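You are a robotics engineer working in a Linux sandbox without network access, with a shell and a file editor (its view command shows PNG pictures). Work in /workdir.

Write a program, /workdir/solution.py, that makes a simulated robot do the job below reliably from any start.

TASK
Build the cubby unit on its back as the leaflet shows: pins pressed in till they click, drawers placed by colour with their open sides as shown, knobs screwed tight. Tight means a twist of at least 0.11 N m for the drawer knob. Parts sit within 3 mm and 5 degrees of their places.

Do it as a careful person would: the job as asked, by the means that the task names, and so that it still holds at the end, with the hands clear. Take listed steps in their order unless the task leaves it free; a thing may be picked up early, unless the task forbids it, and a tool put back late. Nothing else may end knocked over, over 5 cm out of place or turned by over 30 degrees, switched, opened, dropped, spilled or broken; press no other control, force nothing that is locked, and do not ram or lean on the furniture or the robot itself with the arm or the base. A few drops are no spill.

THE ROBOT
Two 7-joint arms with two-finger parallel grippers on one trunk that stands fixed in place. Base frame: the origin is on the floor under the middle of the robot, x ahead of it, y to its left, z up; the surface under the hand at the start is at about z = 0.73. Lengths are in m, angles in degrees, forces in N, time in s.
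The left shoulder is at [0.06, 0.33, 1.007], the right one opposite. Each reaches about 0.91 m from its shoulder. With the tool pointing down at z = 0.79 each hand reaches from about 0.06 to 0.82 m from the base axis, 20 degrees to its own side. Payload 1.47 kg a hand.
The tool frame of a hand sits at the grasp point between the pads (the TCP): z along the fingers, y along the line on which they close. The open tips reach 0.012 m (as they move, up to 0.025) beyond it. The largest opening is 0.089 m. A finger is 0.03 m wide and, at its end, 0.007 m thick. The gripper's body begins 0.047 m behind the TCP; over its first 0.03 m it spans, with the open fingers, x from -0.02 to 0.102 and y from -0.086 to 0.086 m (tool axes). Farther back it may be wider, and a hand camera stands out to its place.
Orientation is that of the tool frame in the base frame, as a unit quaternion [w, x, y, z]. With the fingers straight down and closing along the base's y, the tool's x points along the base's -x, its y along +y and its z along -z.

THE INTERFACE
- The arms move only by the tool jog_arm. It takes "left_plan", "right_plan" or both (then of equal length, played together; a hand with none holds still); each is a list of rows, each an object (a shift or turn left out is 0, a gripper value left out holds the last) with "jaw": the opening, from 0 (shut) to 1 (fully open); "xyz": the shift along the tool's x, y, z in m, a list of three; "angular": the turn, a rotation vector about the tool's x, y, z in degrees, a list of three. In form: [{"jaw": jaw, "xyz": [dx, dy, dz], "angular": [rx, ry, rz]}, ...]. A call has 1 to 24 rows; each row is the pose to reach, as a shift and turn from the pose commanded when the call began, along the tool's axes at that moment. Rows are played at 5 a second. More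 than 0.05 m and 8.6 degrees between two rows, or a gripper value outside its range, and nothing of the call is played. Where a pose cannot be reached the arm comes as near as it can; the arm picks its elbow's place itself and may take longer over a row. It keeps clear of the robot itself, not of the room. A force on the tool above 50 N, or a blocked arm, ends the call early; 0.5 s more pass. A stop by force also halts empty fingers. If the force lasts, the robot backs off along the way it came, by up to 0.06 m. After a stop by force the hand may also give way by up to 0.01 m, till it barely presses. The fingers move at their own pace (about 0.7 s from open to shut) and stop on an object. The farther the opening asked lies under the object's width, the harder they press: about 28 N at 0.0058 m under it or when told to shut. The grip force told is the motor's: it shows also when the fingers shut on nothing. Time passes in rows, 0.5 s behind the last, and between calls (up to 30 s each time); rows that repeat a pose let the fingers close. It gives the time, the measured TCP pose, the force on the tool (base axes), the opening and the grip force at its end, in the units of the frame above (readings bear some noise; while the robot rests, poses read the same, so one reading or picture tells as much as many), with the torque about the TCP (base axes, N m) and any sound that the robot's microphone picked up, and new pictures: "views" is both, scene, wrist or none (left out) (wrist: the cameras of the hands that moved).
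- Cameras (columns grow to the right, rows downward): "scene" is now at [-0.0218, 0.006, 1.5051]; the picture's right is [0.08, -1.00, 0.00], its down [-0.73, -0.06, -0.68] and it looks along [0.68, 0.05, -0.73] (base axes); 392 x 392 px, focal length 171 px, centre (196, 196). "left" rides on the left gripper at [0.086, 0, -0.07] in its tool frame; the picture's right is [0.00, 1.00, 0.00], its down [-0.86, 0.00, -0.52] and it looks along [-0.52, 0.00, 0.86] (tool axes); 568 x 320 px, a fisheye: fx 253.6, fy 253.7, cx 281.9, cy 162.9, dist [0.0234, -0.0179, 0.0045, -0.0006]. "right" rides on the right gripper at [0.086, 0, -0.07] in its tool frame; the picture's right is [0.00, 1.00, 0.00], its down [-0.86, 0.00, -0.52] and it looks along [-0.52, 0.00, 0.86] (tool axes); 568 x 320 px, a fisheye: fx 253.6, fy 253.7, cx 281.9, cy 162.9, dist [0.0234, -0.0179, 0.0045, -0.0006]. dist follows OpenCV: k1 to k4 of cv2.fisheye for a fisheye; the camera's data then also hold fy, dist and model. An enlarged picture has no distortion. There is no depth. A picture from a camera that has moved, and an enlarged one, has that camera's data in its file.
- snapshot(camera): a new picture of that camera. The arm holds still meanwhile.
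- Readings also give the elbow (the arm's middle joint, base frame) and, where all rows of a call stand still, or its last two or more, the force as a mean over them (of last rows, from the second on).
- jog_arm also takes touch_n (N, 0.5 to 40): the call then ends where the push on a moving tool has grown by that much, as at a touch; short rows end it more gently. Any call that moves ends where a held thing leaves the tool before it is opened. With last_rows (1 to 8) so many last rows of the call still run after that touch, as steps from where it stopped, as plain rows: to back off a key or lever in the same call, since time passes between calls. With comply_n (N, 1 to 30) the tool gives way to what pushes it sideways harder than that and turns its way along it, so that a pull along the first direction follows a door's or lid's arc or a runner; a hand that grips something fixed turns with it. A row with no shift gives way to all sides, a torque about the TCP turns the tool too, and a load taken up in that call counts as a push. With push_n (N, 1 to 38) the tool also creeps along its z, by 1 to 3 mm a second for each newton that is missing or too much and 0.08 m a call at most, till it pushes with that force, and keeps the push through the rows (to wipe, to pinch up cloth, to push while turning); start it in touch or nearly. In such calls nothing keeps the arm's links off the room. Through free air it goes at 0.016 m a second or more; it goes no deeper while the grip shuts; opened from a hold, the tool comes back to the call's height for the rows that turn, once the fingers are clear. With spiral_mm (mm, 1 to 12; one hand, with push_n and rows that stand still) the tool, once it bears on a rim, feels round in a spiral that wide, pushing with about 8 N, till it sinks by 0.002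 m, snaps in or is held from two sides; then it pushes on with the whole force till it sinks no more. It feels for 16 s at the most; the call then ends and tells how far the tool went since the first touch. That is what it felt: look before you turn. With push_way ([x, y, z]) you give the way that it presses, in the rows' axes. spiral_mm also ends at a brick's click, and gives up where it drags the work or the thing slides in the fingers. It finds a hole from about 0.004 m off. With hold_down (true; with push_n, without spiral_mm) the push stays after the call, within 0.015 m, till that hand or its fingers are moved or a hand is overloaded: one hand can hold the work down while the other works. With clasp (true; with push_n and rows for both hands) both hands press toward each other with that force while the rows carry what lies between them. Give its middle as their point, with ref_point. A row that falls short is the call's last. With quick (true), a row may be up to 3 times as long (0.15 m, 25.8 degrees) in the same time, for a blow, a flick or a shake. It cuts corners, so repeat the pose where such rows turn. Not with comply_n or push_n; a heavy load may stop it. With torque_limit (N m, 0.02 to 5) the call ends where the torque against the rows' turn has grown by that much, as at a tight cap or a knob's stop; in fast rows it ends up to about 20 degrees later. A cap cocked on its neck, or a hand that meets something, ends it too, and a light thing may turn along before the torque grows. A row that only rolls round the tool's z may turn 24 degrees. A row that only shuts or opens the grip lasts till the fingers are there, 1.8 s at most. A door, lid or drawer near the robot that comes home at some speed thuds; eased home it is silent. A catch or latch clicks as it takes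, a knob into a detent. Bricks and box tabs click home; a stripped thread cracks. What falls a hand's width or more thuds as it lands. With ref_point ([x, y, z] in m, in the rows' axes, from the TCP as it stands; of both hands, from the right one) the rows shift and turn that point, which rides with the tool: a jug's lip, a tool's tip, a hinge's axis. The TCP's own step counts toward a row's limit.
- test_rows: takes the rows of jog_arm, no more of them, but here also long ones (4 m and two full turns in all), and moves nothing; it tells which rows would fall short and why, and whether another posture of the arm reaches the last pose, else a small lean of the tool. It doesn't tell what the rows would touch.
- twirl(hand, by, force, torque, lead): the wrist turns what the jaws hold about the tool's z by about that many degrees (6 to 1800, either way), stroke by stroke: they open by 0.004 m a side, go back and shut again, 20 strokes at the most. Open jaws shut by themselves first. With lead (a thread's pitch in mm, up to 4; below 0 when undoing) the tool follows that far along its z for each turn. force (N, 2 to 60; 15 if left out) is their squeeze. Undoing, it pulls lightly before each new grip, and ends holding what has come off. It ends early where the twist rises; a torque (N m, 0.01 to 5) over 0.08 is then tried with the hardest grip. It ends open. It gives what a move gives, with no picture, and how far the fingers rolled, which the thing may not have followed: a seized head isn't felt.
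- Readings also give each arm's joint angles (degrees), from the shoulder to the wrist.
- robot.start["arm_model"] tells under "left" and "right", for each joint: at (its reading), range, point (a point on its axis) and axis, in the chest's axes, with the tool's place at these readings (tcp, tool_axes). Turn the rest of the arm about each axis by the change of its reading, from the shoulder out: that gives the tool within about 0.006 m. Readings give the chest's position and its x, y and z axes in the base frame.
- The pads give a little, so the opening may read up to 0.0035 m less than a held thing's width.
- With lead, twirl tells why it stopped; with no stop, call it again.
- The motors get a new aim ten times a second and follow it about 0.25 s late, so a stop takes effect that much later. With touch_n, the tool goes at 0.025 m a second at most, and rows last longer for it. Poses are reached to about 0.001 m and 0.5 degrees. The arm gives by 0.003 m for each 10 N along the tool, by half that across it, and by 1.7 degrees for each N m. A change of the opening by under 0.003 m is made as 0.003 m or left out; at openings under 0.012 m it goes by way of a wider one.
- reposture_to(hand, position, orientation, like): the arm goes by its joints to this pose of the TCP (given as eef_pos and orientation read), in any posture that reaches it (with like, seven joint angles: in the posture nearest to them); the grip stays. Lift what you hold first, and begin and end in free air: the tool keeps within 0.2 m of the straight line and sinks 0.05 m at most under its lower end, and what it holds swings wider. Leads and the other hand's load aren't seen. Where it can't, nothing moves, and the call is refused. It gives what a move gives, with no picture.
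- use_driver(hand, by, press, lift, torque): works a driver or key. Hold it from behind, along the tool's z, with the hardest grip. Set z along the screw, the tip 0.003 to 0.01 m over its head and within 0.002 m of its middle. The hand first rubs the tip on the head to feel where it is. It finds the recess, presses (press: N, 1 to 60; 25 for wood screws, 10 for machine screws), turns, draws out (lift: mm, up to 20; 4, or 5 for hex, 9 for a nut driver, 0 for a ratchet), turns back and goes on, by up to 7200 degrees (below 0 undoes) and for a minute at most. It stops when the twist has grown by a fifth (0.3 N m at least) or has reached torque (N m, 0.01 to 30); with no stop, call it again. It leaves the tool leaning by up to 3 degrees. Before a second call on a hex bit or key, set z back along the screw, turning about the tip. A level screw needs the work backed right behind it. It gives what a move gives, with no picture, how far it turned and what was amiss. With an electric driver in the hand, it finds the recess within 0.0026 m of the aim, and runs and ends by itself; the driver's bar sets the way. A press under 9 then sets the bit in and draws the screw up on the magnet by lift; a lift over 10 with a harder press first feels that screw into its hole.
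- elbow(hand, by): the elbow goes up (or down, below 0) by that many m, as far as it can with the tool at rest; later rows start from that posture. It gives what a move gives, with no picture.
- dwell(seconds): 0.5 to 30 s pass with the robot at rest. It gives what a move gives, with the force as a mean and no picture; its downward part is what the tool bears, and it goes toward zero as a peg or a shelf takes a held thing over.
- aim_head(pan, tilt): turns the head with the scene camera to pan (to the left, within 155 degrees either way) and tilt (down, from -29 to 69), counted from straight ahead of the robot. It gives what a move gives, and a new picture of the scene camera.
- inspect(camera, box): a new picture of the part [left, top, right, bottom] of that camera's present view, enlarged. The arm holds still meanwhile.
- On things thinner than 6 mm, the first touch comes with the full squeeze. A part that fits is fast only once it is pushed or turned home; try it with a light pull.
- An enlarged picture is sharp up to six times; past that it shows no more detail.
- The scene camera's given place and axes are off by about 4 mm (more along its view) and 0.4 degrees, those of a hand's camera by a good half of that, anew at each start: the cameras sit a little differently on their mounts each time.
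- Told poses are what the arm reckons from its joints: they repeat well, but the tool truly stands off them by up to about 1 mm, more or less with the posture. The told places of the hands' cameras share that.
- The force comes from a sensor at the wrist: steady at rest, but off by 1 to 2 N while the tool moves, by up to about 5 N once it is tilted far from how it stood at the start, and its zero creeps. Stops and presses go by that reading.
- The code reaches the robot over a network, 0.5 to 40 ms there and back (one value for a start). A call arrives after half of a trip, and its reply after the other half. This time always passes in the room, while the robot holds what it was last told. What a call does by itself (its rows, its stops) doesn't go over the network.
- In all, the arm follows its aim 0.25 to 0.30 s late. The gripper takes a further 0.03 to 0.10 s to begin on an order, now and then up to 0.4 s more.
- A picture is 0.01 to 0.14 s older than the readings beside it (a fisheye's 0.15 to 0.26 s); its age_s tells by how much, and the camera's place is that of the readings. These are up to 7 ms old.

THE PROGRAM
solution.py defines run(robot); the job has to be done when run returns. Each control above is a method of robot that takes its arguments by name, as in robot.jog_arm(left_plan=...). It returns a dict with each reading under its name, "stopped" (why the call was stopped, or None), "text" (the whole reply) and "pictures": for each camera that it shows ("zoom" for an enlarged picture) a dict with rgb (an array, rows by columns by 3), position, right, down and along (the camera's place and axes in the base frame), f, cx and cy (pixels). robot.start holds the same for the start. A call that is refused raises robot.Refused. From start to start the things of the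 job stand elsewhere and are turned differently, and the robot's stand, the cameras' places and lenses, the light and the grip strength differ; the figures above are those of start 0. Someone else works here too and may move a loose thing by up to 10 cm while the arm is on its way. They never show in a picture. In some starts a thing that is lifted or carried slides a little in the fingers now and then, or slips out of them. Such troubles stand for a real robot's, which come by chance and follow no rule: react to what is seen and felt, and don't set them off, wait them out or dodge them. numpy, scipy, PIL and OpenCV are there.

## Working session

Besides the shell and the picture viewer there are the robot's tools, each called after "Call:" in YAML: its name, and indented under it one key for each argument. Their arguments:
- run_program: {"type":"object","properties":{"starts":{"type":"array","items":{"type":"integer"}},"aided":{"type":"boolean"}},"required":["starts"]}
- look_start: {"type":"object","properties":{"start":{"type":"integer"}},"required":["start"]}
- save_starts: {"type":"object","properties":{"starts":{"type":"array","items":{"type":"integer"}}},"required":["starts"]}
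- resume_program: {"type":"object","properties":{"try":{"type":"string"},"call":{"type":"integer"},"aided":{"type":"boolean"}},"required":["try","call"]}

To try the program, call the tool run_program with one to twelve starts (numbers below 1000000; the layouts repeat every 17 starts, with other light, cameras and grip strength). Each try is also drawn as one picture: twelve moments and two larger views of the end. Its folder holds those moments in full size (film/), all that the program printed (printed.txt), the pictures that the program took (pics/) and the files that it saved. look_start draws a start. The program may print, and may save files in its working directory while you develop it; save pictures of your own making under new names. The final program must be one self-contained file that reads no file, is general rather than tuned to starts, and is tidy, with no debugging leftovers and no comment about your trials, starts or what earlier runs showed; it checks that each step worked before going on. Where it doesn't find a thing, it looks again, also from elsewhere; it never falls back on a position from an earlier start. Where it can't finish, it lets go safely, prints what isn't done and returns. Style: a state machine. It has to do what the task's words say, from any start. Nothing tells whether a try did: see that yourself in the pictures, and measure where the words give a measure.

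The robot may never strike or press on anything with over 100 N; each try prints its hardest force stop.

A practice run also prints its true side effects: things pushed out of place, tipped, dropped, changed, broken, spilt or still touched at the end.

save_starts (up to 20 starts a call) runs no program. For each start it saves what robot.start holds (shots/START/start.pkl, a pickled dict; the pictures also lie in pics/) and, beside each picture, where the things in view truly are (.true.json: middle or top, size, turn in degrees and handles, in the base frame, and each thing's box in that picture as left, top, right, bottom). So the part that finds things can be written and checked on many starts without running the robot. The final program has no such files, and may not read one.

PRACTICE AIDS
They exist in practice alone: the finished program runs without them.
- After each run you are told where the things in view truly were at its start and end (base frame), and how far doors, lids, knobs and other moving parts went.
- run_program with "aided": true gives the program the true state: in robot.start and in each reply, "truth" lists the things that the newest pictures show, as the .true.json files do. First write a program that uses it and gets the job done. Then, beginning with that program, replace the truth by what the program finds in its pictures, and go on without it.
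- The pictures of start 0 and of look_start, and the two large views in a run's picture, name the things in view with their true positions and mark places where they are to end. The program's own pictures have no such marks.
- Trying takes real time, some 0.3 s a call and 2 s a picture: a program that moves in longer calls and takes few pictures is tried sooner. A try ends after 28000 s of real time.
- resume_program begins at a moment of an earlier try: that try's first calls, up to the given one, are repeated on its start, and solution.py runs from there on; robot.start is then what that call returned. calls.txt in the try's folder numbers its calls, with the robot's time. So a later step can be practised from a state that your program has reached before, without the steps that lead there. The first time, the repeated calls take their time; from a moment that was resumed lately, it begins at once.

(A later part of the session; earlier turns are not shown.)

```bash
cd /workdir && cat parts/20_rig.py parts/45_plan.py
```

```text
# ---------------------------------------------------------------- arms

FULL_OPENING, STANDOFF = 0.0888, 0.075
CAMERA = np.array([0.086, 0, -0.07])
FINGERS_DOWN = turn(Y, 180)


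def tip_length(opening):
    """How far the finger tips reach beyond the TCP."""
    return np.interp(opening, [0, 0.0137, 0.0268, 0.04, 0.0532, 0.0708, FULL_OPENING],
                     [0.0243, 0.0255, 0.0254, 0.0242, 0.0227, 0.0186, 0.0124])


def fingers(opening, widest=None):
    """The room that the fingers take between two openings, in the tool frame."""
    widest = widest or opening
    inner, outer, tip, root = opening / 2, widest / 2, tip_length(opening), tip_length(widest) - 0.04
    one = np.array([(-0.015, 0.015, inner, inner + 0.007, root, tip),
                    (-0.015, 0.015, inner, outer + 0.007, root, tip_length(widest)),
                    (-0.009, 0.009, inner + 0.007, outer + 0.0145, root, tip - 0.008),
                    (-0.014, 0.014, inner + 0.003, outer + 0.021, root - 0.016, tip - 0.04),
                    (-0.014, 0.014, inner + 0.003, outer + 0.04, root - 0.045, tip - 0.052)])
    return Solids.of(*one, *(one * [1, 1, -1, -1, 1, 1]))


PALM = Solids.of((-0.028, 0.028, -0.054, 0.054, -0.1, -0.045))
HAND = PALM + Solids.of((-0.04, 0.04, -0.054, 0.054, -0.2, -0.1), (-0.065, 0.065, -0.065, 0.065, -0.31, -0.2),
                        (-0.057, -0.03, -0.02, 0.02, -0.12, -0.076), (0.07, 0.104, -0.018, 0.018, -0.1, -0.055),
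                        (0.03, 0.09, -0.008, 0.008, -0.125, -0.085))


class Rig:
    """The robot, its newest readings and its two arms."""

    def __init__(self, robot):
        self.robot = robot
        self.readings = dict(robot.start)
        self.arms = [Arm(self, side) for side in ('left', 'right')]

    def call(self, tool, **arguments):
        try:
            reply = getattr(self.robot, tool)(**arguments)
        except self.robot.Refused as refusal:
            raise Trouble(f'{tool} was refused: {refusal}') from refusal
        self.readings.update(reply)
        return reply

    def other(self, arm):
        return self.arms[arm is self.arms[0]]


class Arm:
    """One arm. It keeps track of the commanded pose, from which the rows count."""

    def __init__(self, rig, side):
        self.rig, self.side = rig, side
        model = rig.readings['arm_model'][side]
        points, tool_z = np.array(model['point']), np.array(model['tool_axes'][2])
        wrist_to_tcp = np.array(model['tcp']) - points[5]
        self.shoulder = points[0] + rig.readings['chest position']
        self.length = norm(points[3] - points[0]) + norm(points[4] - points[3])
        self.hand_length = wrist_to_tcp @ tool_z
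        self.wrist_offset = norm(np.cross(wrist_to_tcp, tool_z))
        self.roll_sense = -np.sign(np.dot(model['axis'][6], tool_z))
        self.outward = np.sign(self.shoulder[1])
        self.aim = self.pose
        self.mishaps = []

    def reading(self, name):
        return self.rig.readings[f'{self.side}_{name}']

    @property
    def pose(self):
        pose = shift(self.reading('eef_pos'))
        pose[:3, :3] = Rotation.from_quat(np.roll(self.reading('orientation'), -1)).as_matrix()
        return pose

    @property
    def opening(self):
        return self.reading('grip_width')

    @property
    def roll(self):
        """The last joint's angle, counted like the hand's turn about the vertical."""
        return self.roll_sense * self.reading('joint angles')[6]

    @property
    def wound_up(self):
        """Whether the shoulder has drifted far from the posture with the elbow on top."""
        return abs(self.reading('joint angles')[2]) > 55

    @property
    def solids(self):
        """The room that the arm takes, with the limbs drawn generously."""
        joints = [self.shoulder, np.array(self.reading('elbow')), self.wrist(self.pose)]
        limbs = sum(Solids.rod(0.125, -0.08, norm(end - start) + 0.08).at(frame(start, X + Y, end - start))
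                    for start, end in zip(joints, joints[1:]))
        return limbs + (HAND + fingers(self.opening)).at(self.pose)

    def wrist(self, poses):
        return poses[..., :3, 3] - self.hand_length * poses[..., :3, 2]

    def outreach(self, poses):
        return bearing(self.wrist(poses) - self.shoulder)

    def roll_for(self, poses, near=0.0):
        """The roll of the wrist that poses roughly take."""
        x, z = poses[..., :3, 0], poses[..., :3, 2]
        heading = bearing(x + x[..., 2:] * (z - Z) / np.maximum(1 - z[..., 2:], 1e-6))
        return near + wrapped(heading - self.outreach(poses) - near)

    def effort(self, poses):
        """How awkward poses are for this arm; infinite where they are out of reach."""
        tool_z, wrist = poses[..., :3, 2], self.wrist(poses)
        to_wrist = wrist - self.shoulder
        aside = norm(np.cross(to_wrist, tool_z), axis=-1)
        slack = self.length - np.hypot((to_wrist * tool_z).sum(-1), aside - self.wrist_offset)
        off_shoulders = np.hypot(to_wrist[..., 0], abs(wrist[..., 1]) - abs(self.shoulder[1]))
        roll = abs(self.roll_for(poses))
        effort = (np.maximum(0, 0.05 - slack) * 50 + np.maximum(0, roll - 115) / 15
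                  + np.maximum(0, 0.23 - off_shoulders) * 80 + (angle_between(-Z, tool_z) / 28) ** 2
                  + np.maximum(0, -self.outward * to_wrist[..., 1] - 0.4) * 12
                  + np.maximum(0, -self.outward * bearing(to_wrist) - 66) / 3
                  + np.maximum(0, 0.28 - norm(wrist[..., :2], axis=-1)) * 40)
        blame = sum(np.exp(-(apart(poses, pose, lever=0.15) / 0.11) ** 2) for pose in self.mishaps)
        return np.where((slack < 0.008) | (roll > 155) | (off_shoulders < 0.155) | (blame > 2.5), np.inf,
                        effort + 8 * blame)

    def approach(self, poses):
        """The greatest effort on the way to these poses along the fingers, and up from them."""
        return np.max([self.effort(way) for way in (poses, poses @ shift(0, 0, -STANDOFF), raised(poses, 0.1))], 0)

    def path(self, goals, step=0.048, degrees=8.3):
        """Rows along straight lines through the goals; the wrist turns the way that it is free to."""
        def lean(pose):
            return unit(np.cross(-Z, pose[:3, 2])) * angle_between(-Z, pose[:3, 2])

        rows, last = [], self.aim
        roll = self.roll_for(last, self.roll)
        for goal in goals:
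            next_roll = self.roll_for(goal, roll if norm(rotvec(inv(last) @ goal)) < 15 else 0)
            start, end = last[:3, 3], goal[:3, 3]
            heading = roll + self.outreach(last)
            swing = next_roll - roll + wrapped(self.outreach(goal) - self.outreach(last))
            count = int(np.ceil(max(norm(end - start) / step, 1e-6,
                                    1.1 * np.hypot(swing, norm(lean(goal) - lean(last))) / degrees)))
            for share in np.arange(1, count + 1) / count:
                rows.append(shift(start + share * (end - start)) @ turn(lean(last) + share * (lean(goal) - lean(last)))
                            @ turn(Z, heading + share * swing + 180) @ FINGERS_DOWN)
            last, roll = goal, next_roll
        return rows

    def plan(self, poses, opening=None):
        """The rows for these poses, as far as they stay within three quarters of a turn."""
        rows, last = [], np.zeros(3)
        for step in inv(self.aim) @ np.array(poses):
            last = min((rotvec(step) - whole * unit(rotvec(step)) for whole in (0, 360)),
                       key=lambda angles: norm(angles - last))
            if norm(last) > 270:
                break
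            rows.append({'xyz': step[:3, 3].tolist(), 'angular': last.tolist()})
            if opening is not None:
                rows[-1]['jaw'] = float(np.clip(opening / FULL_OPENING, 0, 1))
        return {f'{self.side}_plan': rows}

    def play(self, poses, opening=None, **options):
        """Plays rows until they end or a stop comes, and gives the last reply."""
        while True:
            batch, poses = poses[:20], poses[20:]
            reply = self.rig.call('jog_arm', **self.plan(batch, opening), **options)
            if "on the row's line" in (reply['stopped'] or ''):
                way = unit(batch[-1][:3, 3] - self.aim[:3, 3])
                self.aim = shift(way * (way @ (self.pose[:3, 3] - self.aim[:3, 3]))) @ self.aim
            else:
                self.aim = self.pose if reply['stopped'] else batch[-1]
            if reply['stopped'] or not poses:
                return reply

    def shortfall(self, goals):
        """The first pose on the way through these goals that the arm would not get to, if any."""
        poses = self.path(goals, step=0.3, degrees=45)[:17]
        found = re.search(r'fall short: row (\d+)', self.rig.call('test_rows', **self.plan(poses))['text'])
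        return poses[int(found[1]) - 1] if found else None

    def move(self, *goals, opening=None, settle=0):
        """Goes through the goals in free air, with a beat at each corner, and learns how far its aim is off."""
        way = [pose for goal in goals[:-1] for pose in (goal, goal)] + [goals[-1]] * (1 + settle)
        for _ in range(2):
            distance = apart(self.aim, goals[-1])
            reply = self.play(self.path(way), opening)
            lag, way = inv(goals[-1]) @ self.pose, [goals[-1]] * 2
            if reply['stopped']:
                raise Trouble(f'the {self.side} hand was stopped: {reply["stopped"]}')
            share = min(0.35 + 3 * distance + 150 * norm(lag[:3, 3]), 0.9)
            self.aim = goals[-1] @ shift(share * lag[:3, 3]) @ turn(rotvec(lag), 0.5 * share)
            if norm(lag[:3, 3]) < 0.004:
                return
        self.mishaps.append(goals[-1])
        raise OutOfReach(f'the {self.side} hand fell short')

    def reposture(self, goal):
        """Goes to a pose high up, with the elbow on top if there is a way to that."""
        quaternion = np.roll(Rotation.from_matrix(goal[:3, :3]).as_quat(), 1)
        like = np.array([-self.outward * self.outreach(goal), 0, 0, 110, 0, 70, self.roll_sense * self.roll_for(goal)])
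        where = {'hand': self.side, 'position': goal[:3, 3].tolist(), 'orientation': quaternion.tolist()}
        try:
            self.rig.call('reposture_to', **where, like=like.tolist())
        except Trouble:
            self.rig.call('reposture_to', **where)
        self.aim = self.pose

    def feel(self, goal, force, step=0.005):
        """Creeps to the goal and stops at a touch."""
        return self.play(self.path([goal], step=step), touch_n=force)

    def jaws(self, opening):
        return self.play([self.aim], opening)

    def twirl(self, **options):
        reply = self.rig.call('twirl', hand=self.side, **options)
        self.aim = self.pose
        return reply


# ---------------------------------------------------------------- planning

SPREAD, LET_GO = 0.014, 0.007
DIRECT_ENOUGH, LAST_RESORT = 9, 50
Grasps = namedtuple('Grasps', 'tool width cost')
Leg = namedtuple('Leg', 'cost kind goal grasp')
Push = namedtuple('Push', 'cost arm part start end')


@cache
def grasps_of(shape):
    """The ways to hold a shape: the tool's poses in its frame, the widths and what each costs."""
    rows = []
    for grip in shape.grips:
        axes = [spin[:3, :3] @ grip.axis for spin in shape.symmetry] if shape.is_round else [grip.axis, -grip.axis]
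        tools = np.array([frame(grip.point, axis, X if axis[2] else -Z) @ turn(Y, tilt)
                          @ shift(aside, 0, grip.bite - tip_length(grip.width))
                          for axis in axes for tilt in range(0, 360, 15) for aside in (0, -0.01, 0.01)])
        clear = (HAND + fingers(grip.width + 0.004)).gaps(tools, shape.solids) > 0.0015
        rows += [(tool, grip.width, grip.cost + 1.5 * (k % 3 > 0)) for k, tool in enumerate(tools) if clear[k]]
    return Grasps(*map(np.array, zip(*rows)))


def crowding(gaps):
    return np.where(gaps < 0.0005, np.inf, 2.5 * (1 - gaps / 0.012) ** 2)


def strains(arms, shape, poses, solids, spread=SPREAD, lean=62):
    """What it costs to take or to leave a part: by arm, by pose of the part and by grasp."""
    grasps = grasps_of(shape)
    tools = np.array(poses)[:, None] @ grasps.tool
    costs = np.array([arm.approach(tools) for arm in arms])
    costs[:, angle_between(-Z, tools[..., :3, 2]) > lean] = np.inf
    for width in set(grasps.width):
        hand = HAND + fingers(width, width + spread)
        which = np.isfinite(costs).any(0) & (grasps.width == width)
        gaps = hand.gaps(tools[which], solids, -STANDOFF * tools[which][:, :3, 2])
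        gaps[gaps > 0] = np.minimum(gaps[gaps > 0], hand.gaps(tools[which][gaps > 0], solids, 0.1 * Z))
        costs[:, which] += crowding(gaps)
    return costs


def pushes(arms, world, part):
    """Yields ways to push a part along with shut fingers, cheaper where it is better to take afterwards."""
    shape, solids, hand = part.shape, world.solids(part), HAND + fingers(0)
    lifted, foot = raised(part.pose, 0.002)[None], part.solids.bottom()
    snug = min(shape.solids.gaps(lifted, solids)[0], 0) - 0.002
    attitudes = [turn(lean, 20) @ turn(Z, roll) @ FINGERS_DOWN @ shift(0, 0, -tip_length(0))
                 for lean in (0 * Z, X, -X, Y, -Y) for roll in range(0, 360, 90)]
    for degrees, distance in itertools.product(range(0, 360, 45), (0.03, 0.06, 0.1)):
        along = turn(Z, bearing(part.pose[:3, shape.size.argmax()]) + degrees)
        way = along[:3, 0]
        x, y, _ = apply(inv(world.origin), part.middle + distance * way)
        off_table = way @ (part.middle - world.origin[:3, 3]) > 0 and (x < -0.19 or abs(y) > 0.46)
        if off_table or shape.solids.gaps(lifted, solids, distance * way)[0] < snug:
            continue
        rear = part.middle - way / (2 * abs(way @ part.pose[:3, :3]) / shape.size).max()
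        starts = np.array([shift(*(rear - back * way)[:2], height) @ along @ attitude for attitude in attitudes
                           for back in (0.012, 0.022, 0.05) for height in (foot + 0.004, part.middle[2] + 0.001)])
        sweeps = (distance - 0.008 + (rear - starts[:, :3, 3]) @ way)[:, None] * way
        ends = np.array([shift(sweep) @ start for sweep, start in zip(sweeps, starts)])
        room = np.minimum(hand.gaps(starts, solids + part.solids, -STANDOFF * starts[:, :3, 2]),
                          hand.gaps(starts, solids, sweeps))
        costs = np.array([np.maximum(arm.approach(starts), arm.approach(ends)) for arm in arms]) + crowding(room)
        a, k = np.unravel_index((costs + 100 * starts[:, 2, 3]).argmin(), costs.shape)
        if costs[a, k] < np.inf:
            after = strains(arms, shape, [shift(distance * way) @ part.pose], solids) + grasps_of(shape).cost
            yield Push(costs[a, k] + min(after.min(), LAST_RESORT) - 40 * distance, arms[a], part, starts[k], ends[k])


class Routes:
    """For each arm and grasp, the cheapest next leg of a held part's way to the place of a step.

    A leg goes to the place itself, to a free spot on the mat for a new grasp, or to the other hand.
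    A part that the step does not take, or not while others lie on the unit, is just to be set aside.
    """

    def __init__(self, arms, world, step, part):
        self.arms, self.world, self.part, self.shape = arms, world, part, part.shape
        self.grasps, self.solids = grasps_of(part.shape), world.solids(part)
        self.legs = [[Leg(np.inf, None, None, None)] * len(self.grasps.cost) for _ in arms]
        self.unfit = np.where(self.grasps.cost < MAKESHIFT, 0, np.inf)
        self.is_wanted = bool(step) and part.shape is step.shape and not step.part and set(world.strays()) <= {part}
        if self.is_wanted:
            rises, goals = zip(*((rise, raised(step.target @ symmetry, rise))
                                 for symmetry in self.shape.symmetry for rise in step.fit.rises))
            costs = strains(arms, self.shape, goals, self.solids, LET_GO, step.fit.lean)
            self.offer(State.FIT, goals, costs + 60 * np.array(rises)[:, None] + self.unfit)

    def costs(self):
        return np.array([[leg.cost for leg in legs] for legs in self.legs])

    def offer(self, kind, goals, costs):
        """Takes over those goals that are cheaper than what is known; costs are by arm, goal and grasp."""
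        for a, n in zip(*np.nonzero(costs.min(1) < self.costs())):
            self.legs[a][n] = Leg(costs[a, :, n].min(), kind, goals[costs[a, :, n].argmin()], None)

    def rests(self):
        """Poses in which the part may be set down: upright, or lying if it is not upright now.

        A round part that stands on its head is let go just over the mat, as the fingers then reach past it.
        """
        upright, on_head = self.part.pose[2, 2] > 0.85, self.part.pose[2, 2] < -0.85 and self.shape.is_round
        attitudes = [np.eye(4)] * (self.shape is not PIN)
        if self.shape is PIN or not upright:
            attitudes += ([turn(Y, 83) @ spin for spin in self.shape.symmetry[:6 if on_head else 1]]
                          if self.shape.is_round
                          else [turn(X, 90), turn(X, -90)] if self.shape.size[1] == BOARD
                          else [turn(Y, 90) @ turn(Z, degrees) for degrees in (0, 90, 180, 270)])
        poses = [spot @ turn(Z, degrees) @ attitude @ shift(-self.shape.middle)
                 for spot in self.world.free_spots(self.part) for attitude in attitudes
                 for degrees in range(0, 360, 45 if attitude[2, 2] < 1 else 30)]
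        level = self.world.origin[2, 3] + MAT_LEVEL + 0.008 * on_head
        poses = np.array([raised(pose, level - self.shape.solids.at(pose).bottom()) for pose in poses])
        return poses[self.shape.solids.gaps(poses, self.solids[len(GROUND):]) > 0.006] if len(poses) else poses

    def allow_rests(self):
        """Adds legs to free spots; one from which no way on is known is the last resort."""
        rests = self.rests()
        if len(rests):
            costs = strains(self.arms, self.shape, rests, self.solids)
            for _ in range(3):
                rest_of_way = np.minimum(self.costs()[:, None], LAST_RESORT) * self.is_wanted
                onward = (costs + self.grasps.cost + rest_of_way).min((0, 2))
                self.offer(State.SET_DOWN, rests, costs + onward[:, None] + 6)

    def allow_handover(self, wanted):
        """Adds handovers in the air for the grasps that cost least by wanted."""
        poses = np.array([shift(0.45, 0, 1.08) @ turn(Z, a) @ turn(Y, b) @ turn(Z, c) @ shift(-self.shape.middle)
                          for a in range(0, 360, 30) for b in range(0, 181, 30) for c in range(0, 360, 30)])
        onward, (tools, widths, _) = self.costs() + self.grasps.cost, self.grasps

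        def efforts(arm, which):
            hands = poses[:, None] @ tools[which]
            return np.where(arm.outward * arm.wrist(hands)[..., 1] > 0.12, arm.effort(hands), np.inf)

        for a, (giver, taker) in enumerate(itertools.permutations(self.arms)):
            takes = np.argsort(onward[1 - a])[:150]
            takes = takes[widths[takes] == widths[takes[0]]]
            hand, taking = HAND + fingers(widths[takes[0]], widths[takes[0]] + SPREAD), efforts(taker, takes)
            for n in np.argsort(wanted[a])[:min(60, np.isfinite(wanted[a]).sum())]:
                giving = (HAND + fingers(widths[n], widths[n] + LET_GO)).at(tools[n])
                gaps = hand.gaps(tools[takes], giving, -STANDOFF * tools[takes, :3, 2])
                costs = (efforts(giver, [n]) + taking) / 2 + onward[1 - a, takes] + 3 * crowding(gaps - 0.003) + 8
                h, m = np.unravel_index(costs.argmin(), costs.shape)
                if costs[h, m] < self.legs[a][n].cost:
                    self.legs[a][n] = Leg(costs[h, m], State.HAND_OVER, poses[h], takes[m])

    def best(self, entry):
        """The cheapest total, arm and grasp, given what it costs to come to hold the part each way."""
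        if (entry + self.costs()).min() > DIRECT_ENOUGH:
            self.allow_rests()
        if (entry + self.costs()).min() > 2.5 * DIRECT_ENOUGH and not self.shape.is_round:
            self.allow_handover(entry + self.unfit)
        totals = entry + self.costs()
        return totals.min(), *np.unravel_index(totals.argmin(), totals.shape)
```

```bash
cd /workdir && sed -n 1,330p parts/50_job.py
```

```text
# ---------------------------------------------------------------- the job

class State(Enum):
    FIND_KIT = auto()
    READ_LEAFLET = auto()
    CALIBRATE = auto()
    SURVEY = auto()
    CHOOSE = auto()
    SHOVE = auto()
    PICK = auto()
    ROUTE = auto()
    SET_DOWN = auto()
    HAND_OVER = auto()
    FIT = auto()
    FASTEN = auto()
    CHECK = auto()
    RECOVER = auto()
    REVIEW = auto()
    FINISH = auto()
    DONE = auto()


AREAS = [(-0.13, -0.29), (0.09, -0.29), (-0.03, 0.29), (-0.1, 0), (-0.14, -0.4), (-0.16, -0.2), (0.13, -0.44),
         (0.13, 0), (0.13, 0.3), (-0.17, 0.3), (0, 0.5), (0, -0.58)]
AREA_REACH = 0.16
PATIENCE, SETBACKS = 16, 4
KNOB_PITCH, KNOB_TORQUE = 1.0, 0.16
PRESS_FORCES = (28, 36, 36)
HOVER = 0.03
IN_HAND = np.array([0.005, 0.002, 0.005, 0.5, 6, 0.5])
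SLIPS = np.array([shift(x, 0, z + 0.015) @ turn(Y, degrees) @ shift(0, 0, -0.015) for degrees in range(-90, 91, 4)
                  for x in np.arange(-0.04, 0.041, 0.008) for z in np.arange(-0.04, 0.041, 0.008)])
PECKS = 0.0012 * np.array([(0, 0, 0), (0, 0, 0), (1, 0, 0), (-1, 0, 0), (0, 1, 0), (0, -1, 0),
                           (1.3, 1.3, 0), (-1.3, -1.3, 0), (1.3, -1.3, 0), (-1.3, 1.3, 0)])
Hold = namedtuple('Hold', 'arm part grasp')


class Job:
    """The state machine. Each state is the method of the same name, and gives the next state."""

    def __init__(self, robot):
        self.rig = Rig(robot)
        self.eyes = Eyes(self.rig)
        self.world = self.step = self.hold = self.routes = self.leg = self.push = None
        self.hint = self.watcher = self.trouble = None
        self.arm = self.rig.arms[0]
        self.holding = False
        self.troubles = Counter()
        self.vain_surveys = self.setbacks = 0

    def run(self):
        state = State.FIND_KIT
        while state is not State.DONE:
            try:
                state = getattr(self, state.name.lower())()
            except Trouble as trouble:
                print(f'{state.name}: {trouble}')
                self.trouble = trouble
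                self.troubles[self.step] += 1
                state = State.RECOVER if self.troubles[self.step] < PATIENCE else State.FINISH

    # ------------------------------------------------------------ getting about

    def park(self, arm):
        home = shift(0.3, 0.5 * arm.outward, 1.08) @ turn(Z, 180 + 35 * arm.outward) @ FINGERS_DOWN
        if apart(arm.aim, home) > 0.01:
            self.go(arm, home, FULL_OPENING)

    def travel(self, arm, goal, opening=None, onward=()):
        """Takes one hand to the goal, with the other out of its way."""
        self.watcher = None
        self.park(self.rig.other(arm))
        self.arm = arm
        self.go(arm, goal, opening, onward)

    def go(self, arm, goal, opening=None, onward=()):
        """Takes a hand and its load up, over everything and down to the goal, from where it is to go onward."""
        laden = self.holding and self.hold.arm is arm
        body = HAND + fingers(min(arm.opening, opening or 1), max(arm.opening, opening or 0))
        if laden:
            body += self.hold.part.solids.at(inv(self.hold.part.pose @ self.hold.grasp))

        def way(height):
            return [raised(pose, max(0, height - pose[2, 3])) for pose in (arm.aim, goal)]

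        height = min(arm.aim[2, 3], goal[2, 3])
        while self.world and height < 1.15:
            first, last = way(height)
            across = np.array([first, *arm.path([first, last])[len(arm.path([first])):]])
            if body.gaps(across, self.world.obstacles(laden and self.hold.part), horizon=0.02).min() > 0.016:
                break
            height += 0.015
        if arm.wound_up and not laden or arm.shortfall([*way(height), goal, *onward]) is not None:
            arm.play(arm.path(way(height + 0.06)[:1]))
            for pose in way(height + 0.06):
                with suppress(Trouble):
                    arm.reposture(pose)
                missed = arm.shortfall([*way(height), goal, *onward])
                if missed is None:
                    break
            else:
                arm.mishaps.append(min([goal, *onward], key=lambda pose: apart(pose, missed, lever=0.15)))
                raise OutOfReach(f'the {arm.side} arm cannot get there')
        first, last = way(height)
        if apart(first, arm.aim) > 0.001 and opening is not None:
            arm.move(first)
        corners = [pose for pose, end in ((first, arm.aim), (last, goal)) if apart(pose, end) > 0.001]
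        arm.move(*corners, goal, opening=opening, settle=1)

    def descend(self, arm, tool, free):
        """Goes along the fingers to a pose, by feel over the last stretch."""
        arm.move(tool @ shift(0, 0, -free))
        if arm.feel(tool, 10)['stopped'] and norm(arm.pose[:3, 3] - tool[:3, 3]) > 0.003:
            arm.mishaps.append(tool)
            raise Trouble('the fingers met something on their way')

    def withdraw(self, arm, opening=None):
        """Lets go, and backs away along the fingers."""
        self.holding = False
        if opening:
            arm.jaws(opening)
        arm.move(arm.aim @ shift(0, 0, -STANDOFF), settle=1)

    # ------------------------------------------------------------ looking

    def viewpoints(self, arm, point, azimuths, slants, distances, *more_solids):
        """The poses from which a hand may look at a point, and what each costs."""
        choices = np.array(list(itertools.product(azimuths, slants, distances)))
        poses = np.array([viewpoint(point, *choice) for choice in choices])
        solids = sum([self.world.obstacles(), *more_solids])
        gaps = (HAND + fingers(FULL_OPENING)).gaps(poses, solids, horizon=0.04)
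        return poses, (arm.effort(poses) + crowding(gaps - 0.028) + abs(choices[:, 1] - slants[0]) / 12
                       + 10 * abs(choices[:, 2] - distances[0]))

    def views_of(self, arm, point, radius, rolls):
        """Pictures of a point from several sides with one hand; sides that it does not get to are left out."""
        views = []
        for roll in rolls:
            poses, costs = self.viewpoints(arm, point, [bearing(point - arm.shoulder) + roll],
                                           range(30, -41, -10), (0.32, 0.27))
            if np.isfinite(costs.min()):
                with suppress(OutOfReach):
                    self.travel(arm, poses[costs.argmin()], FULL_OPENING)
                    views.append(self.eyes.picture(arm, point, radius))
        return views

    def watch(self):
        """Brings the free hand to where it sees the held part from aside, face on and from the robot's side."""
        arm, part, grasp = self.hold
        watcher, pose = self.rig.other(arm), arm.pose @ inv(grasp)
        middle, points = apply(pose, part.shape.middle), apply(pose, part.shape.sketch.point)
        for _ in range(2):
            poses, costs = self.viewpoints(watcher, middle - 0.03 * Z, range(0, 360, 15), (60, 50, 40),
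                                           (0.3, 0.36, 0.42), arm.solids)
            eyes = (poses @ [*CAMERA, 1])[:, :3]
            sights = unit((middle - eyes) * [1, 1, 0])
            hidden = np.array([arm.solids.hide(eye, points).mean() for eye in eyes])
            costs += (6 * (1 - abs(sights @ arm.pose[:3, 1]) + hidden)
                      + (part.shape in DRAWERS.values()) * 12 * np.maximum(0, 0.6 - sights[:, 0]))
            costs[watcher.outward * (eyes - middle)[:, 1] < 0.15] = np.inf
            if np.isfinite(costs.min()):
                with suppress(OutOfReach):
                    self.go(watcher, poses[costs.argmin()], FULL_OPENING)
                    self.watcher = watcher
                    return

    def look_round(self, centre, least):
        """Brings the knowledge of one area up to date from the nearer hand and from the head."""
        arm = min(self.rig.arms, key=lambda arm: norm(arm.shoulder - centre))
        rolls = np.array([-110, 0, 110]) * arm.outward + (0, 25, -25)[self.vain_surveys % 3]
        views = self.views_of(arm, centre, 0.21, rolls)
        self.park(arm)
        views.append(self.eyes.picture(None, centre, 0.21))
        if len(views) > 1:
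            self.world.update(views, centre, AREA_REACH, least)

    def close_look(self, part, *arms):
        """Pictures of a part from where these hands are, or from the head for None."""
        radius = 0.6 * norm(np.subtract(*part.solids[:1].bounds())) + 0.03
        return [self.eyes.picture(arm, part.middle, radius) for arm in arms]

    def look_at_place(self, part):
        """Pictures of a part over the unit from the hand and from aside, in line with the unit as the hand sees it."""
        point = (part.middle + self.step.target[:3, 3]) / 2
        radius = max(0.6 * norm(part.shape.size) + 0.03, 0.09)
        views = [self.eyes.picture(arm, point, radius) for arm in (self.arm, self.watcher)]
        self.world.align(views)
        return views

    def check_hold(self):
        """Makes sure that the part is still held."""
        arm, part, grasp = self.hold
        if not self.grips():
            raise Trouble(f'the {part.shape.name} is no longer held')
        part.pose, part.slack = arm.pose @ inv(grasp), IN_HAND

    def measure_hold(self, views):
        """Finds how the part sits in the fingers, and tells whether it has slid in them."""
        arm, part, _ = self.hold
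        solids = self.world.solids(part)

        def best_from(starts):
            found = [locate(part.shape, start, views, solids, IN_HAND, arm.pose) for start in starts]
            return max(found, key=lambda guess: guess[1] - min(6 * apart(guess[0], part.pose), 0.1))

        pose, score = best_from(raised(part.pose, -slide) for slide in (0, 0.008, 0.016))
        if score < 0.3 and not part.shape.is_round:
            slid = arm.pose @ SLIPS @ inv(arm.pose) @ part.pose
            pose, score = best_from([pose, *climb(part.shape, slid, views, IN_HAND, arm.pose, keep=6)])
            if score < 0.24:
                raise Trouble(f'the {part.shape.name} does not show in the fingers')
        has_slid = apart(pose, part.pose) > 0.004
        if has_slid:
            part.pose = pose
        self.world.confirm(part, views, axes=arm.pose, least=0)
        self.hold = Hold(arm, part, inv(part.pose) @ arm.pose)
        return has_slid

    def search_again(self, part, hint):
        """Has a loose part looked for anew, and after many setbacks all of its kind."""
        for other in self.world.loose():
            if other is part or other.shape is part.shape and self.setbacks >= SETBACKS:
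                self.world.forget(other)
        self.hold, self.hint, self.setbacks = None, hint, 0
        return State.SURVEY

    def nearest_grasp(self):
        return apart(self.hold.grasp, grasps_of(self.hold.part.shape).tool).argmin()

    @property
    def width(self):
        return grasps_of(self.hold.part.shape).width[self.nearest_grasp()]

    def grips(self):
        return abs(self.hold.arm.opening - self.width) < 0.0045

    # ------------------------------------------------------------ states

    def find_kit(self):
        """Finds the back panel from the head."""
        for arm in self.rig.arms:
            self.park(arm)
        if self.troubles[None]:
            self.eyes.turn_head((0, 25, -25)[self.troubles[None] % 3])
        level = TABLE_HEIGHT - TABLE_LEVEL
        view = self.eyes.picture(None, np.array([0.55, 0, level]), 0.36)
        view.camera.estimate(view)
        spots = np.array([shift(x, y, level) for x in np.arange(0.3, 0.8, 0.012) for y in np.arange(-0.3, 0.3, 0.012)])
        poses = np.concatenate([spots @ turn(Z, degrees) for degrees in range(-40, 41, 8)])
        origin = climb(PANEL, poses, [view], 2 * sliding(PANEL))[0]
        self.world = World(origin)
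        if match(PANEL, origin, [view], FURNITURE.at(origin)) < 0.45 - 0.03 * self.troubles[None]:
            raise Trouble('the back panel is not in sight')
        view.camera.balance([view], origin)
        return State.READ_LEAFLET

    def read_leaflet(self):
        """Finds the leaflet on its stand, and reads the drawers' colours from its view from above."""
        world = self.world
        views = [self.eyes.picture(None, apply(world.origin, (0.26, 0.02, 0.1)), 0.36)]
        sloped = turn(Y, -60) @ shift(LEAFLET.size[0] / 2, 0, 0)
        poses = np.array([world.origin @ shift(x, y, TABLE_LEVEL + 0.003) @ turn(Z, degrees) @ sloped
                          for x in np.arange(0.14, 0.27, 0.012) for y in np.arange(-0.15, 0.2, 0.012)
                          for degrees in range(-24, 25, 3)])
        slack, solids = 2.5 * sliding(LEAFLET), FURNITURE.at(world.origin)
        pose = refine(LEAFLET, climb(LEAFLET, poses, views, slack)[0], views, solids, slack,
                      reaches=(0.008, 0.005, 0.003, 0.002))
        squares = np.array([[(-0.103 + 0.39 * x + dx, -0.101 + 0.39 * y + dy, 0) for dx in (-0.007, 0.007)
                             for dy in (-0.007, 0.007)] for x, y in CELLS])
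        shown = {colour: views[0].colour_at(views[0].project(apply(pose, squares)), COLOURS.index(colour))[0].mean(1)
                 for colour in DRAWERS}
        colours = [max(DRAWERS, key=lambda colour: shown[colour][k]) for k in range(len(CELLS))]
        if len(set(colours)) < len(CELLS):
            raise Trouble('the leaflet cannot be read')
        world.props = [Solids.of((-0.1485, 0.1485, -0.212, 0.212, -0.15, 0.001)).at(pose)]
        world.colours = colours
        return State.CALIBRATE

    def calibrate(self):
        """Fits the back panel and the three cameras to each other."""
        world, origin = self.world, self.world.origin
        overview, views = self.eyes.picture(None, origin[:3, 3], 0.17), []
        for arm in self.rig.arms:
            views += self.views_of(arm, origin[:3, 3], 0.19, arm.outward * np.array([-115, -10, 90]))
            for roll in arm.outward * np.array([120, 0, -120]):
                with suppress(OutOfReach):
                    self.travel(arm, shift(origin[:3, 3] + 0.06 * Z) @ turn(Z, arm.outreach(origin) + roll + 180)
                                @ FINGERS_DOWN)
                    views.append(self.eyes.picture(arm, origin[:3, 3], 0.1))
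            self.eyes.cameras[arm.side].balance(views, origin)
        nearer = locate(PANEL, origin, views, FURNITURE.at(origin), 3 * sliding(PANEL))[0]
        overview.camera.mount = inv(overview.told) @ nearer @ inv(origin) @ overview.pose
        views.append(overview)
        world.origin = refine(PANEL, nearer, views, FURNITURE.at(nearer), sliding(PANEL) * [7, 7, 1, 1, 1, 3],
                              cameras=list(self.eyes.cameras.values()),
                              reaches=(0.008, 0.005, 0.003, 0.002, 0.001, 0.001))
        for camera in self.eyes.cameras.values():
            camera.balance(views, world.origin)
            own = [view for view in views if view.camera is camera]
            if match(PANEL, world.origin, own, FURNITURE.at(world.origin)) < 0.35:
                raise Trouble('a camera does not show the back panel where the others do')
        world.steps = leaflet_steps(world.origin, world.colours)
        return State.SURVEY

    def survey(self):
        """Looks for what is missing: at first for everything, later for the part that is needed, and at the unit."""
        world, first = self.world, not self.world.parts
        areas = [apply(world.origin, (x, y, 0.02)) for x, y in AREAS]
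        if self.hint is not None:
            areas = [np.array([*self.hint[:2], areas[0][2]]), *sorted(areas, key=lambda area: norm(area - self.hint))]
        for centre in areas:
            self.look_round(centre, least=max(0.35 - 0.03 * self.vain_surveys, 0.28))
            if not world.missing() or self.step and self.step.shape not in world.missing():
                self.vain_surveys = 0
                break
        else:
            self.vain_surveys += 1
        if first:
            world.add_racks()
        if any(step.tried for step in world.steps):
            self.look_round(apply(world.origin, (0, 0, 0.06)), least=0.36)
        self.hint = None
        return State.CHOOSE

    def choose(self):
        """Takes up the first step that is not done, and plans a part's way for it."""
        self.step = step = next((step for step in self.world.steps if not step.done), None)
        if step is None:
```

```bash
cd /workdir && sed -n 330,650p parts/50_job.py
```

```text
        if step is None:
            return State.REVIEW
        step.goes += 1
        if step.goes > 2 * PATIENCE:
            return State.FINISH
        if step.part and not self.world.strays():
            return State.FASTEN
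        wanted = self.world.strays() or [part for part in self.world.loose() if part.shape is step.shape]
        self.hold = self.plan_hold(wanted) or self.plan_hold(self.world.neighbours(wanted))
        if self.hold:
            return State.PICK
        ways = [push for part in wanted * step.stumped for push in pushes(self.rig.arms, self.world, part)]
        self.push, step.stumped = min(ways, key=lambda push: push.cost, default=None), bool(wanted)
        if self.push:
            return State.SHOVE
        for part in wanted:
            self.hint = part.middle
            self.world.forget(part)
        raise Trouble(f'there is no {step.shape.name} that a hand can take')

    def plan_hold(self, parts):
        """The hold on one of these parts that begins the cheapest way, if there is any way."""
        arms, options = self.rig.arms, []
        entries = {part: strains(arms, part.shape, [part.pose], self.world.solids(part))[:, 0]
                   + grasps_of(part.shape).cost for part in parts}
        for part in sorted(entries, key=lambda part: entries[part].min()):
            if entries[part].min() < np.inf and (not options or min(options)[0] > DIRECT_ENOUGH + 2):
                routes = Routes(arms, self.world, self.step, part)
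                options.append((*routes.best(entries[part]), len(options), routes))
        if not options or min(options)[0] == np.inf:
            return None
        _, a, n, _, self.routes = min(options)
        return Hold(arms[a], self.routes.part, self.routes.grasps.tool[n])

    def shove(self):
        """Pushes a part that no hand can take to where there is more room."""
        _, arm, part, start, end = self.push
        self.travel(arm, start @ shift(0, 0, -STANDOFF), 0, onward=[start, end])
        self.descend(arm, start, free=0.04)
        arm.feel(end, 10)
        arm.mishaps.append(start)
        arm.move(shift(0.004 * unit(start[:3, 3] - end[:3, 3])) @ arm.aim)
        self.withdraw(arm)
        return self.search_again(part, part.middle + (end - start)[:3, 3])

    def pick(self):
        """Looks at the part from just over it, takes it and lifts it."""
        (arm, part, grasp), width = self.hold, self.width
        tool = part.pose @ grasp
        release = self.routes.legs[self.rig.arms.index(arm)][self.nearest_grasp()].goal @ grasp
        self.travel(arm, tool @ shift(0, 0, -STANDOFF), width + SPREAD,
                    onward=[tool, raised(tool, 0.15), raised(release, 0.1), release])
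        planned = part.pose
        if not self.world.confirm(part, self.close_look(part, arm)):
            raise Trouble(f'the {part.shape.name} is not where it was')
        if part.shape.is_round:
            part.pose = frame(part.pose[:3, 3], planned[:3, 1], part.pose[:3, 2])
        if apart(part.pose, planned) > 0.01:
            if self.step.goes > 4:
                arm.mishaps.append(tool)
            return State.CHOOSE
        tool = part.pose @ grasp
        arm.move(tool @ shift(0, 0, -STANDOFF + 0.02))
        self.descend(arm, tool, free=0.04)
        arm.jaws(0)
        self.holding, self.setbacks = self.grips(), 0
        if not self.holding:
            arm.mishaps.append(tool)
            raise Trouble(f'the fingers missed the {part.shape.name}')
        if arm.feel(raised(arm.aim, 0.012), 8)['stopped']:
            self.holding = False
            raise Trouble(f'the {part.shape.name} did not come free')
        arm.move(raised(arm.aim, 0.075), settle=1)
        return State.ROUTE

    def route(self):
        """Finds the held part's next leg; after many setbacks it is set aside."""
        self.check_hold()
        a, n = self.rig.arms.index(self.hold.arm), self.nearest_grasp()
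        if self.routes is None or self.routes.legs[a][n].cost > 3 * DIRECT_ENOUGH:
            step = self.step if self.setbacks < SETBACKS else None
            self.routes = Routes(self.rig.arms, self.world, step, self.hold.part)
            entry = np.full_like(self.routes.costs(), np.inf)
            entry[a, n] = 0
            self.routes.best(entry)
        self.leg, self.routes = self.routes.legs[a][n], None
        if self.leg.kind is None:
            raise Trouble(f'there is no way on for the {self.hold.part.shape.name}')
        return self.leg.kind

    def carry(self, height):
        """Brings the held part to a height over the goal of its leg."""
        tool = self.leg.goal @ self.hold.grasp
        self.travel(self.hold.arm, raised(tool, height), onward=[tool])
        self.check_hold()

    def line_up(self, goal):
        """Sets the held part squarely at a pose nearby, its foot first, and tells how far aside or askew it was."""
        arm, part, grasp = self.hold
        if part.shape.is_round:
            goal = frame(goal[:3, 3], part.pose[:3, 1], goal[:3, 2])
        error = apart(raised(part.pose, goal[2, 3] - part.pose[2, 3]), goal)
        if error > 0.04:
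            raise Trouble(f'the {part.shape.name} is held otherwise than planned')
        foot = -part.shape.size[2] * Z
        arm.move(shift((apply(goal, foot) - apply(part.pose, foot)) * [1, 1, 0]) @ arm.aim, goal @ grasp, settle=1)
        self.check_hold()
        return error

    def set_down(self):
        """Sets the part on the mat, for a better grasp."""
        arm, part, _ = self.hold
        self.carry(HOVER)
        self.measure_hold(self.close_look(part, arm, None))
        self.line_up(raised(self.leg.goal, 0.012))
        arm.feel(raised(arm.aim, -0.018), 4, step=0.003)
        part.pose = arm.pose @ inv(self.hold.grasp)
        self.withdraw(arm, self.width + SPREAD)
        level = levelled(part.shape, part.pose, self.world.levels)
        if level is None or self.setbacks >= SETBACKS:
            return self.search_again(part, part.middle)
        part.pose, part.slack = level, sliding(part.shape)
        part.orient([], None, may_flip=False)
        return State.CHOOSE

    def hand_over(self):
        """Passes the part to the other hand in the air."""
        giver, part, _ = self.hold
        taker, grasps, width = self.rig.other(giver), grasps_of(part.shape), self.width
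        self.carry(0)
        if self.measure_hold(self.close_look(part, giver, None)):
            return State.ROUTE
        tool = part.pose @ grasps.tool[self.leg.grasp]
        self.go(taker, tool @ shift(0, 0, -STANDOFF - 0.02), grasps.width[self.leg.grasp] + SPREAD, onward=[tool])
        self.world.confirm(part, self.close_look(part, taker, giver), axes=giver.pose)
        self.descend(taker, part.pose @ grasps.tool[self.leg.grasp], free=0.05)
        taker.jaws(0)
        if abs(taker.opening - grasps.width[self.leg.grasp]) > 0.0045:
            taker.jaws(grasps.width[self.leg.grasp] + SPREAD)
            taker.move(taker.aim @ shift(0, 0, -STANDOFF))
            raise Trouble('the other hand missed the part')
        self.hold, self.arm = Hold(taker, part, grasps.tool[self.leg.grasp]), taker
        giver.jaws(min(FULL_OPENING, width + SPREAD))
        giver.move(giver.aim @ shift(0, 0, -STANDOFF))
        return State.ROUTE

    def fit(self):
        """Lowers the part into its place by feel; where it meets a rim, it is eased off, aimed and set on anew."""
        (arm, part, _), step = self.hold, self.step
        rise = self.leg.goal[2, 3] - step.target[2, 3]
        symmetry = inv(step.target) @ raised(self.leg.goal, -rise)
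        self.carry(step.fit.entry - rise + HOVER)
        self.watch()
        for offset in PECKS:
            self.take_aim(symmetry, offset)
            step.tried = True
            depth = part.pose[2, 3] - step.target[2, 3] - (rise if rise > 0.001 else -0.002)
            arm.feel(raised(arm.aim, -depth), step.fit.force, step=0.003)
            self.check_hold()
            left_over = part.pose[2, 3] - step.target[2, 3]
            if left_over < step.fit.engaged:
                break
            if arm.feel(raised(arm.aim, 0.004), 20)['stopped']:
                raise Trouble(f'the {part.shape.name} is stuck')
            self.check_hold()
        else:
            raise Trouble(f'the {part.shape.name} does not go in')
        step.part, step.fast = part, not part.shape.is_round and left_over < rise + 0.002
        if part.shape is not KNOB:
            self.withdraw(arm, self.width + LET_GO)
        if not step.fast:
            return State.FASTEN
        part.pose = step.target
        return State.CHECK

    def take_aim(self, symmetry, offset):
        """Lines the held part up over its place, and looks again as long as that takes much.

        A part that is on its way in stays just as high as its higher end, lest it pull others out.
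        """
        step, part = self.step, self.hold.part
        for looks_left in (3, 2, 1, 0):
            views = self.look_at_place(part)
            in_doubt = self.measure_hold(views) and looks_left > 0
            if step.on:
                step.on.part.slack = sliding(step.on.shape) / 2
                self.world.confirm(step.on.part, views)
            height = part.pose[2, 3] + abs(part.pose[2, 0]) * part.shape.size[0] / 2 - step.target[2, 3] + 0.002
            if height > step.fit.entry:
                height = step.fit.entry + 0.006 + in_doubt * HOVER
            if self.line_up(shift(offset + height * Z) @ step.target @ symmetry) < 0.005 and not in_doubt:
                break

    def fasten(self):
        """Screws a knob tight, or presses any other part home; a pin has to click."""
        step, part = self.step, self.step.part
        if part.shape is KNOB:
            self.screw(step, part)
        else:
            self.press_home(step, part)
        step.fast, part.pose = True, step.target
        return State.CHECK

    def from_above(self, part, tools, opening):
        """The arm and the pose among these that are handiest for working on a part."""
        room = crowding((HAND + fingers(opening)).gaps(tools, self.world.solids(part), 0.1 * Z))
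        costs = np.array([arm.approach(tools) + room + 5 * apart(tools, arm.aim) for arm in self.rig.arms])
        if costs.min() == np.inf:
            raise Trouble(f'no hand gets at the {part.shape.name}')
        a, k = np.unravel_index(costs.argmin(), costs.shape)
        return self.rig.arms[a], tools[k]

    def press_home(self, step, part):
        top = step.target[:3, 3] + (0.009 if part.shape in DRAWERS.values() else 0) * Z
        tools = np.array([shift(top + tip_length(0) * Z) @ turn(Z, degrees) @ FINGERS_DOWN
                          for degrees in range(0, 360, 10)])
        arm, tool = self.from_above(part, tools, 0)
        self.travel(arm, raised(tool, step.fit.engaged + 0.012), 0, onward=[tool])
        for force in PRESS_FORCES:
            reply = arm.feel(raised(tool, -0.016), force, step=0.003)
            home = abs(arm.pose[2, 3] - tool[2, 3]) < (0.004 if 'snap' in reply['text'] else 0.002)
            arm.move(raised(tool, arm.pose[2, 3] - tool[2, 3] + 0.015))
            if home:
                break
        arm.move(raised(tool, STANDOFF), opening=FULL_OPENING, settle=1)
        if not home:
            raise Trouble(f'the {part.shape.name} did not go home')

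    def screw(self, step, part):
        """Starts the thread with the grip that brought the knob, and goes on with deep and centred ones."""
        arm, opening = self.arm, KNOB_WIDTH + SPREAD
        centre = (part.pose if not self.holding else step.target)[:2, 3]
        deep = shift(*centre, step.target[2, 3] - 0.015 + tip_length(KNOB_WIDTH))
        if self.holding:
            self.holding, tool = False, frame(deep[:3, 3], arm.aim[:3, 1], -Z)
            arm.twirl(by=360, lead=KNOB_PITCH)
        else:
            arm, tool = self.from_above(part, deep @ np.array(KNOB.symmetry) @ FINGERS_DOWN, opening)
            self.travel(arm, raised(tool, 0.04), opening, onward=[tool])
        for _ in range(6):
            self.descend(arm, tool, free=max(arm.aim[2, 3] - tool[2, 3], 0))
            reply = arm.twirl(by=720, lead=KNOB_PITCH, torque=KNOB_TORQUE)
            if reply['stopped']:
                break
        self.withdraw(arm, opening)
        if 'torque asked for' not in (reply['stopped'] or ''):
            raise Trouble(f'the knob did not get tight: {reply["stopped"]}')

    def check(self):
        """Looks whether the part has come to its place."""
        step, part = self.step, self.step.part
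        views = self.look_at_place(part)
        part.slack = anyhow(part.shape) / 2
        if not self.world.confirm(part, views, least=0.25) or not step.done:
            raise Trouble(f'the {part.shape.name} does not show in its place')
        part.pose = step.target
        return State.CHOOSE

    def recover(self):
        """Gets the hand clear after a trouble, and goes on from what is left."""
        arm, self.routes = self.arm, None
        if self.holding and self.grips():
            arm.feel(raised(arm.aim, np.clip(self.world.origin[2, 3] + 0.15 - arm.aim[2, 3], 0.002, 0.09)), 25)
            self.setbacks += 1 if isinstance(self.trouble, OutOfReach) else 2
            if self.setbacks < 2 * SETBACKS:
                return State.ROUTE
            self.put_away()
            return self.search_again(self.hold.part, arm.pose[:3, 3])
        dropped, self.holding, tcp = self.holding, False, arm.pose[:3, 3]
        if self.world and tcp[2] < self.world.origin[2, 3] + 0.13:
            arm.jaws(min(arm.opening + LET_GO, FULL_OPENING))
            arm.play(arm.path([arm.aim @ shift(0, 0, -0.05)], step=0.02))
        if not self.world or not self.world.steps:
            return State.FIND_KIT
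        if isinstance(self.trouble, OutOfReach) and not dropped:
            return State.CHOOSE
        part = self.step and (self.step.part or self.hold and self.hold.part)
        if not part:
            return State.SURVEY
        towards_hand = unit(tcp - part.middle) * max(norm(tcp - part.middle) - 0.05, 0)
        return self.search_again(part, part.middle + dropped * towards_hand)

    def review(self):
        """Looks the whole unit over from several sides."""
        self.look_round(apply(self.world.origin, (0, 0, 0.06)), least=0.36)
        if not all(step.done for step in self.world.steps):
            self.hold = None
            raise Trouble('the unit is not as the leaflet shows')
        return State.FINISH

    def put_away(self):
        """Lowers the held part onto a free spot of the mat, or else where it is."""
        arm, part, grasp = self.hold
        for spot in self.world.free_spots(part, count=1):
            with suppress(Trouble):
                self.travel(arm, shift((spot - arm.aim @ inv(grasp))[:3, 3] * [1, 1, 0]) @ arm.aim)
        arm.feel(raised(arm.aim, -0.35), 4)
        self.withdraw(arm, self.width + LET_GO)

    def finish(self):
        """Lets go of what is held, takes the hands away and tells what is not done."""
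        try:
            if self.holding:
                self.put_away()
            for arm in self.rig.arms:
                self.park(arm)
        except Trouble as trouble:
            print(f'The hands could not be parked: {trouble}')
        steps = self.world.steps if self.world else []
        undone = [step.shape.name for step in steps if not step.done] if steps else ['everything']
        print(f'Not done: {", ".join(undone)}.' if undone else 'The cubby unit is built.')
        return State.DONE


def run(robot):
    Job(robot).run()
```

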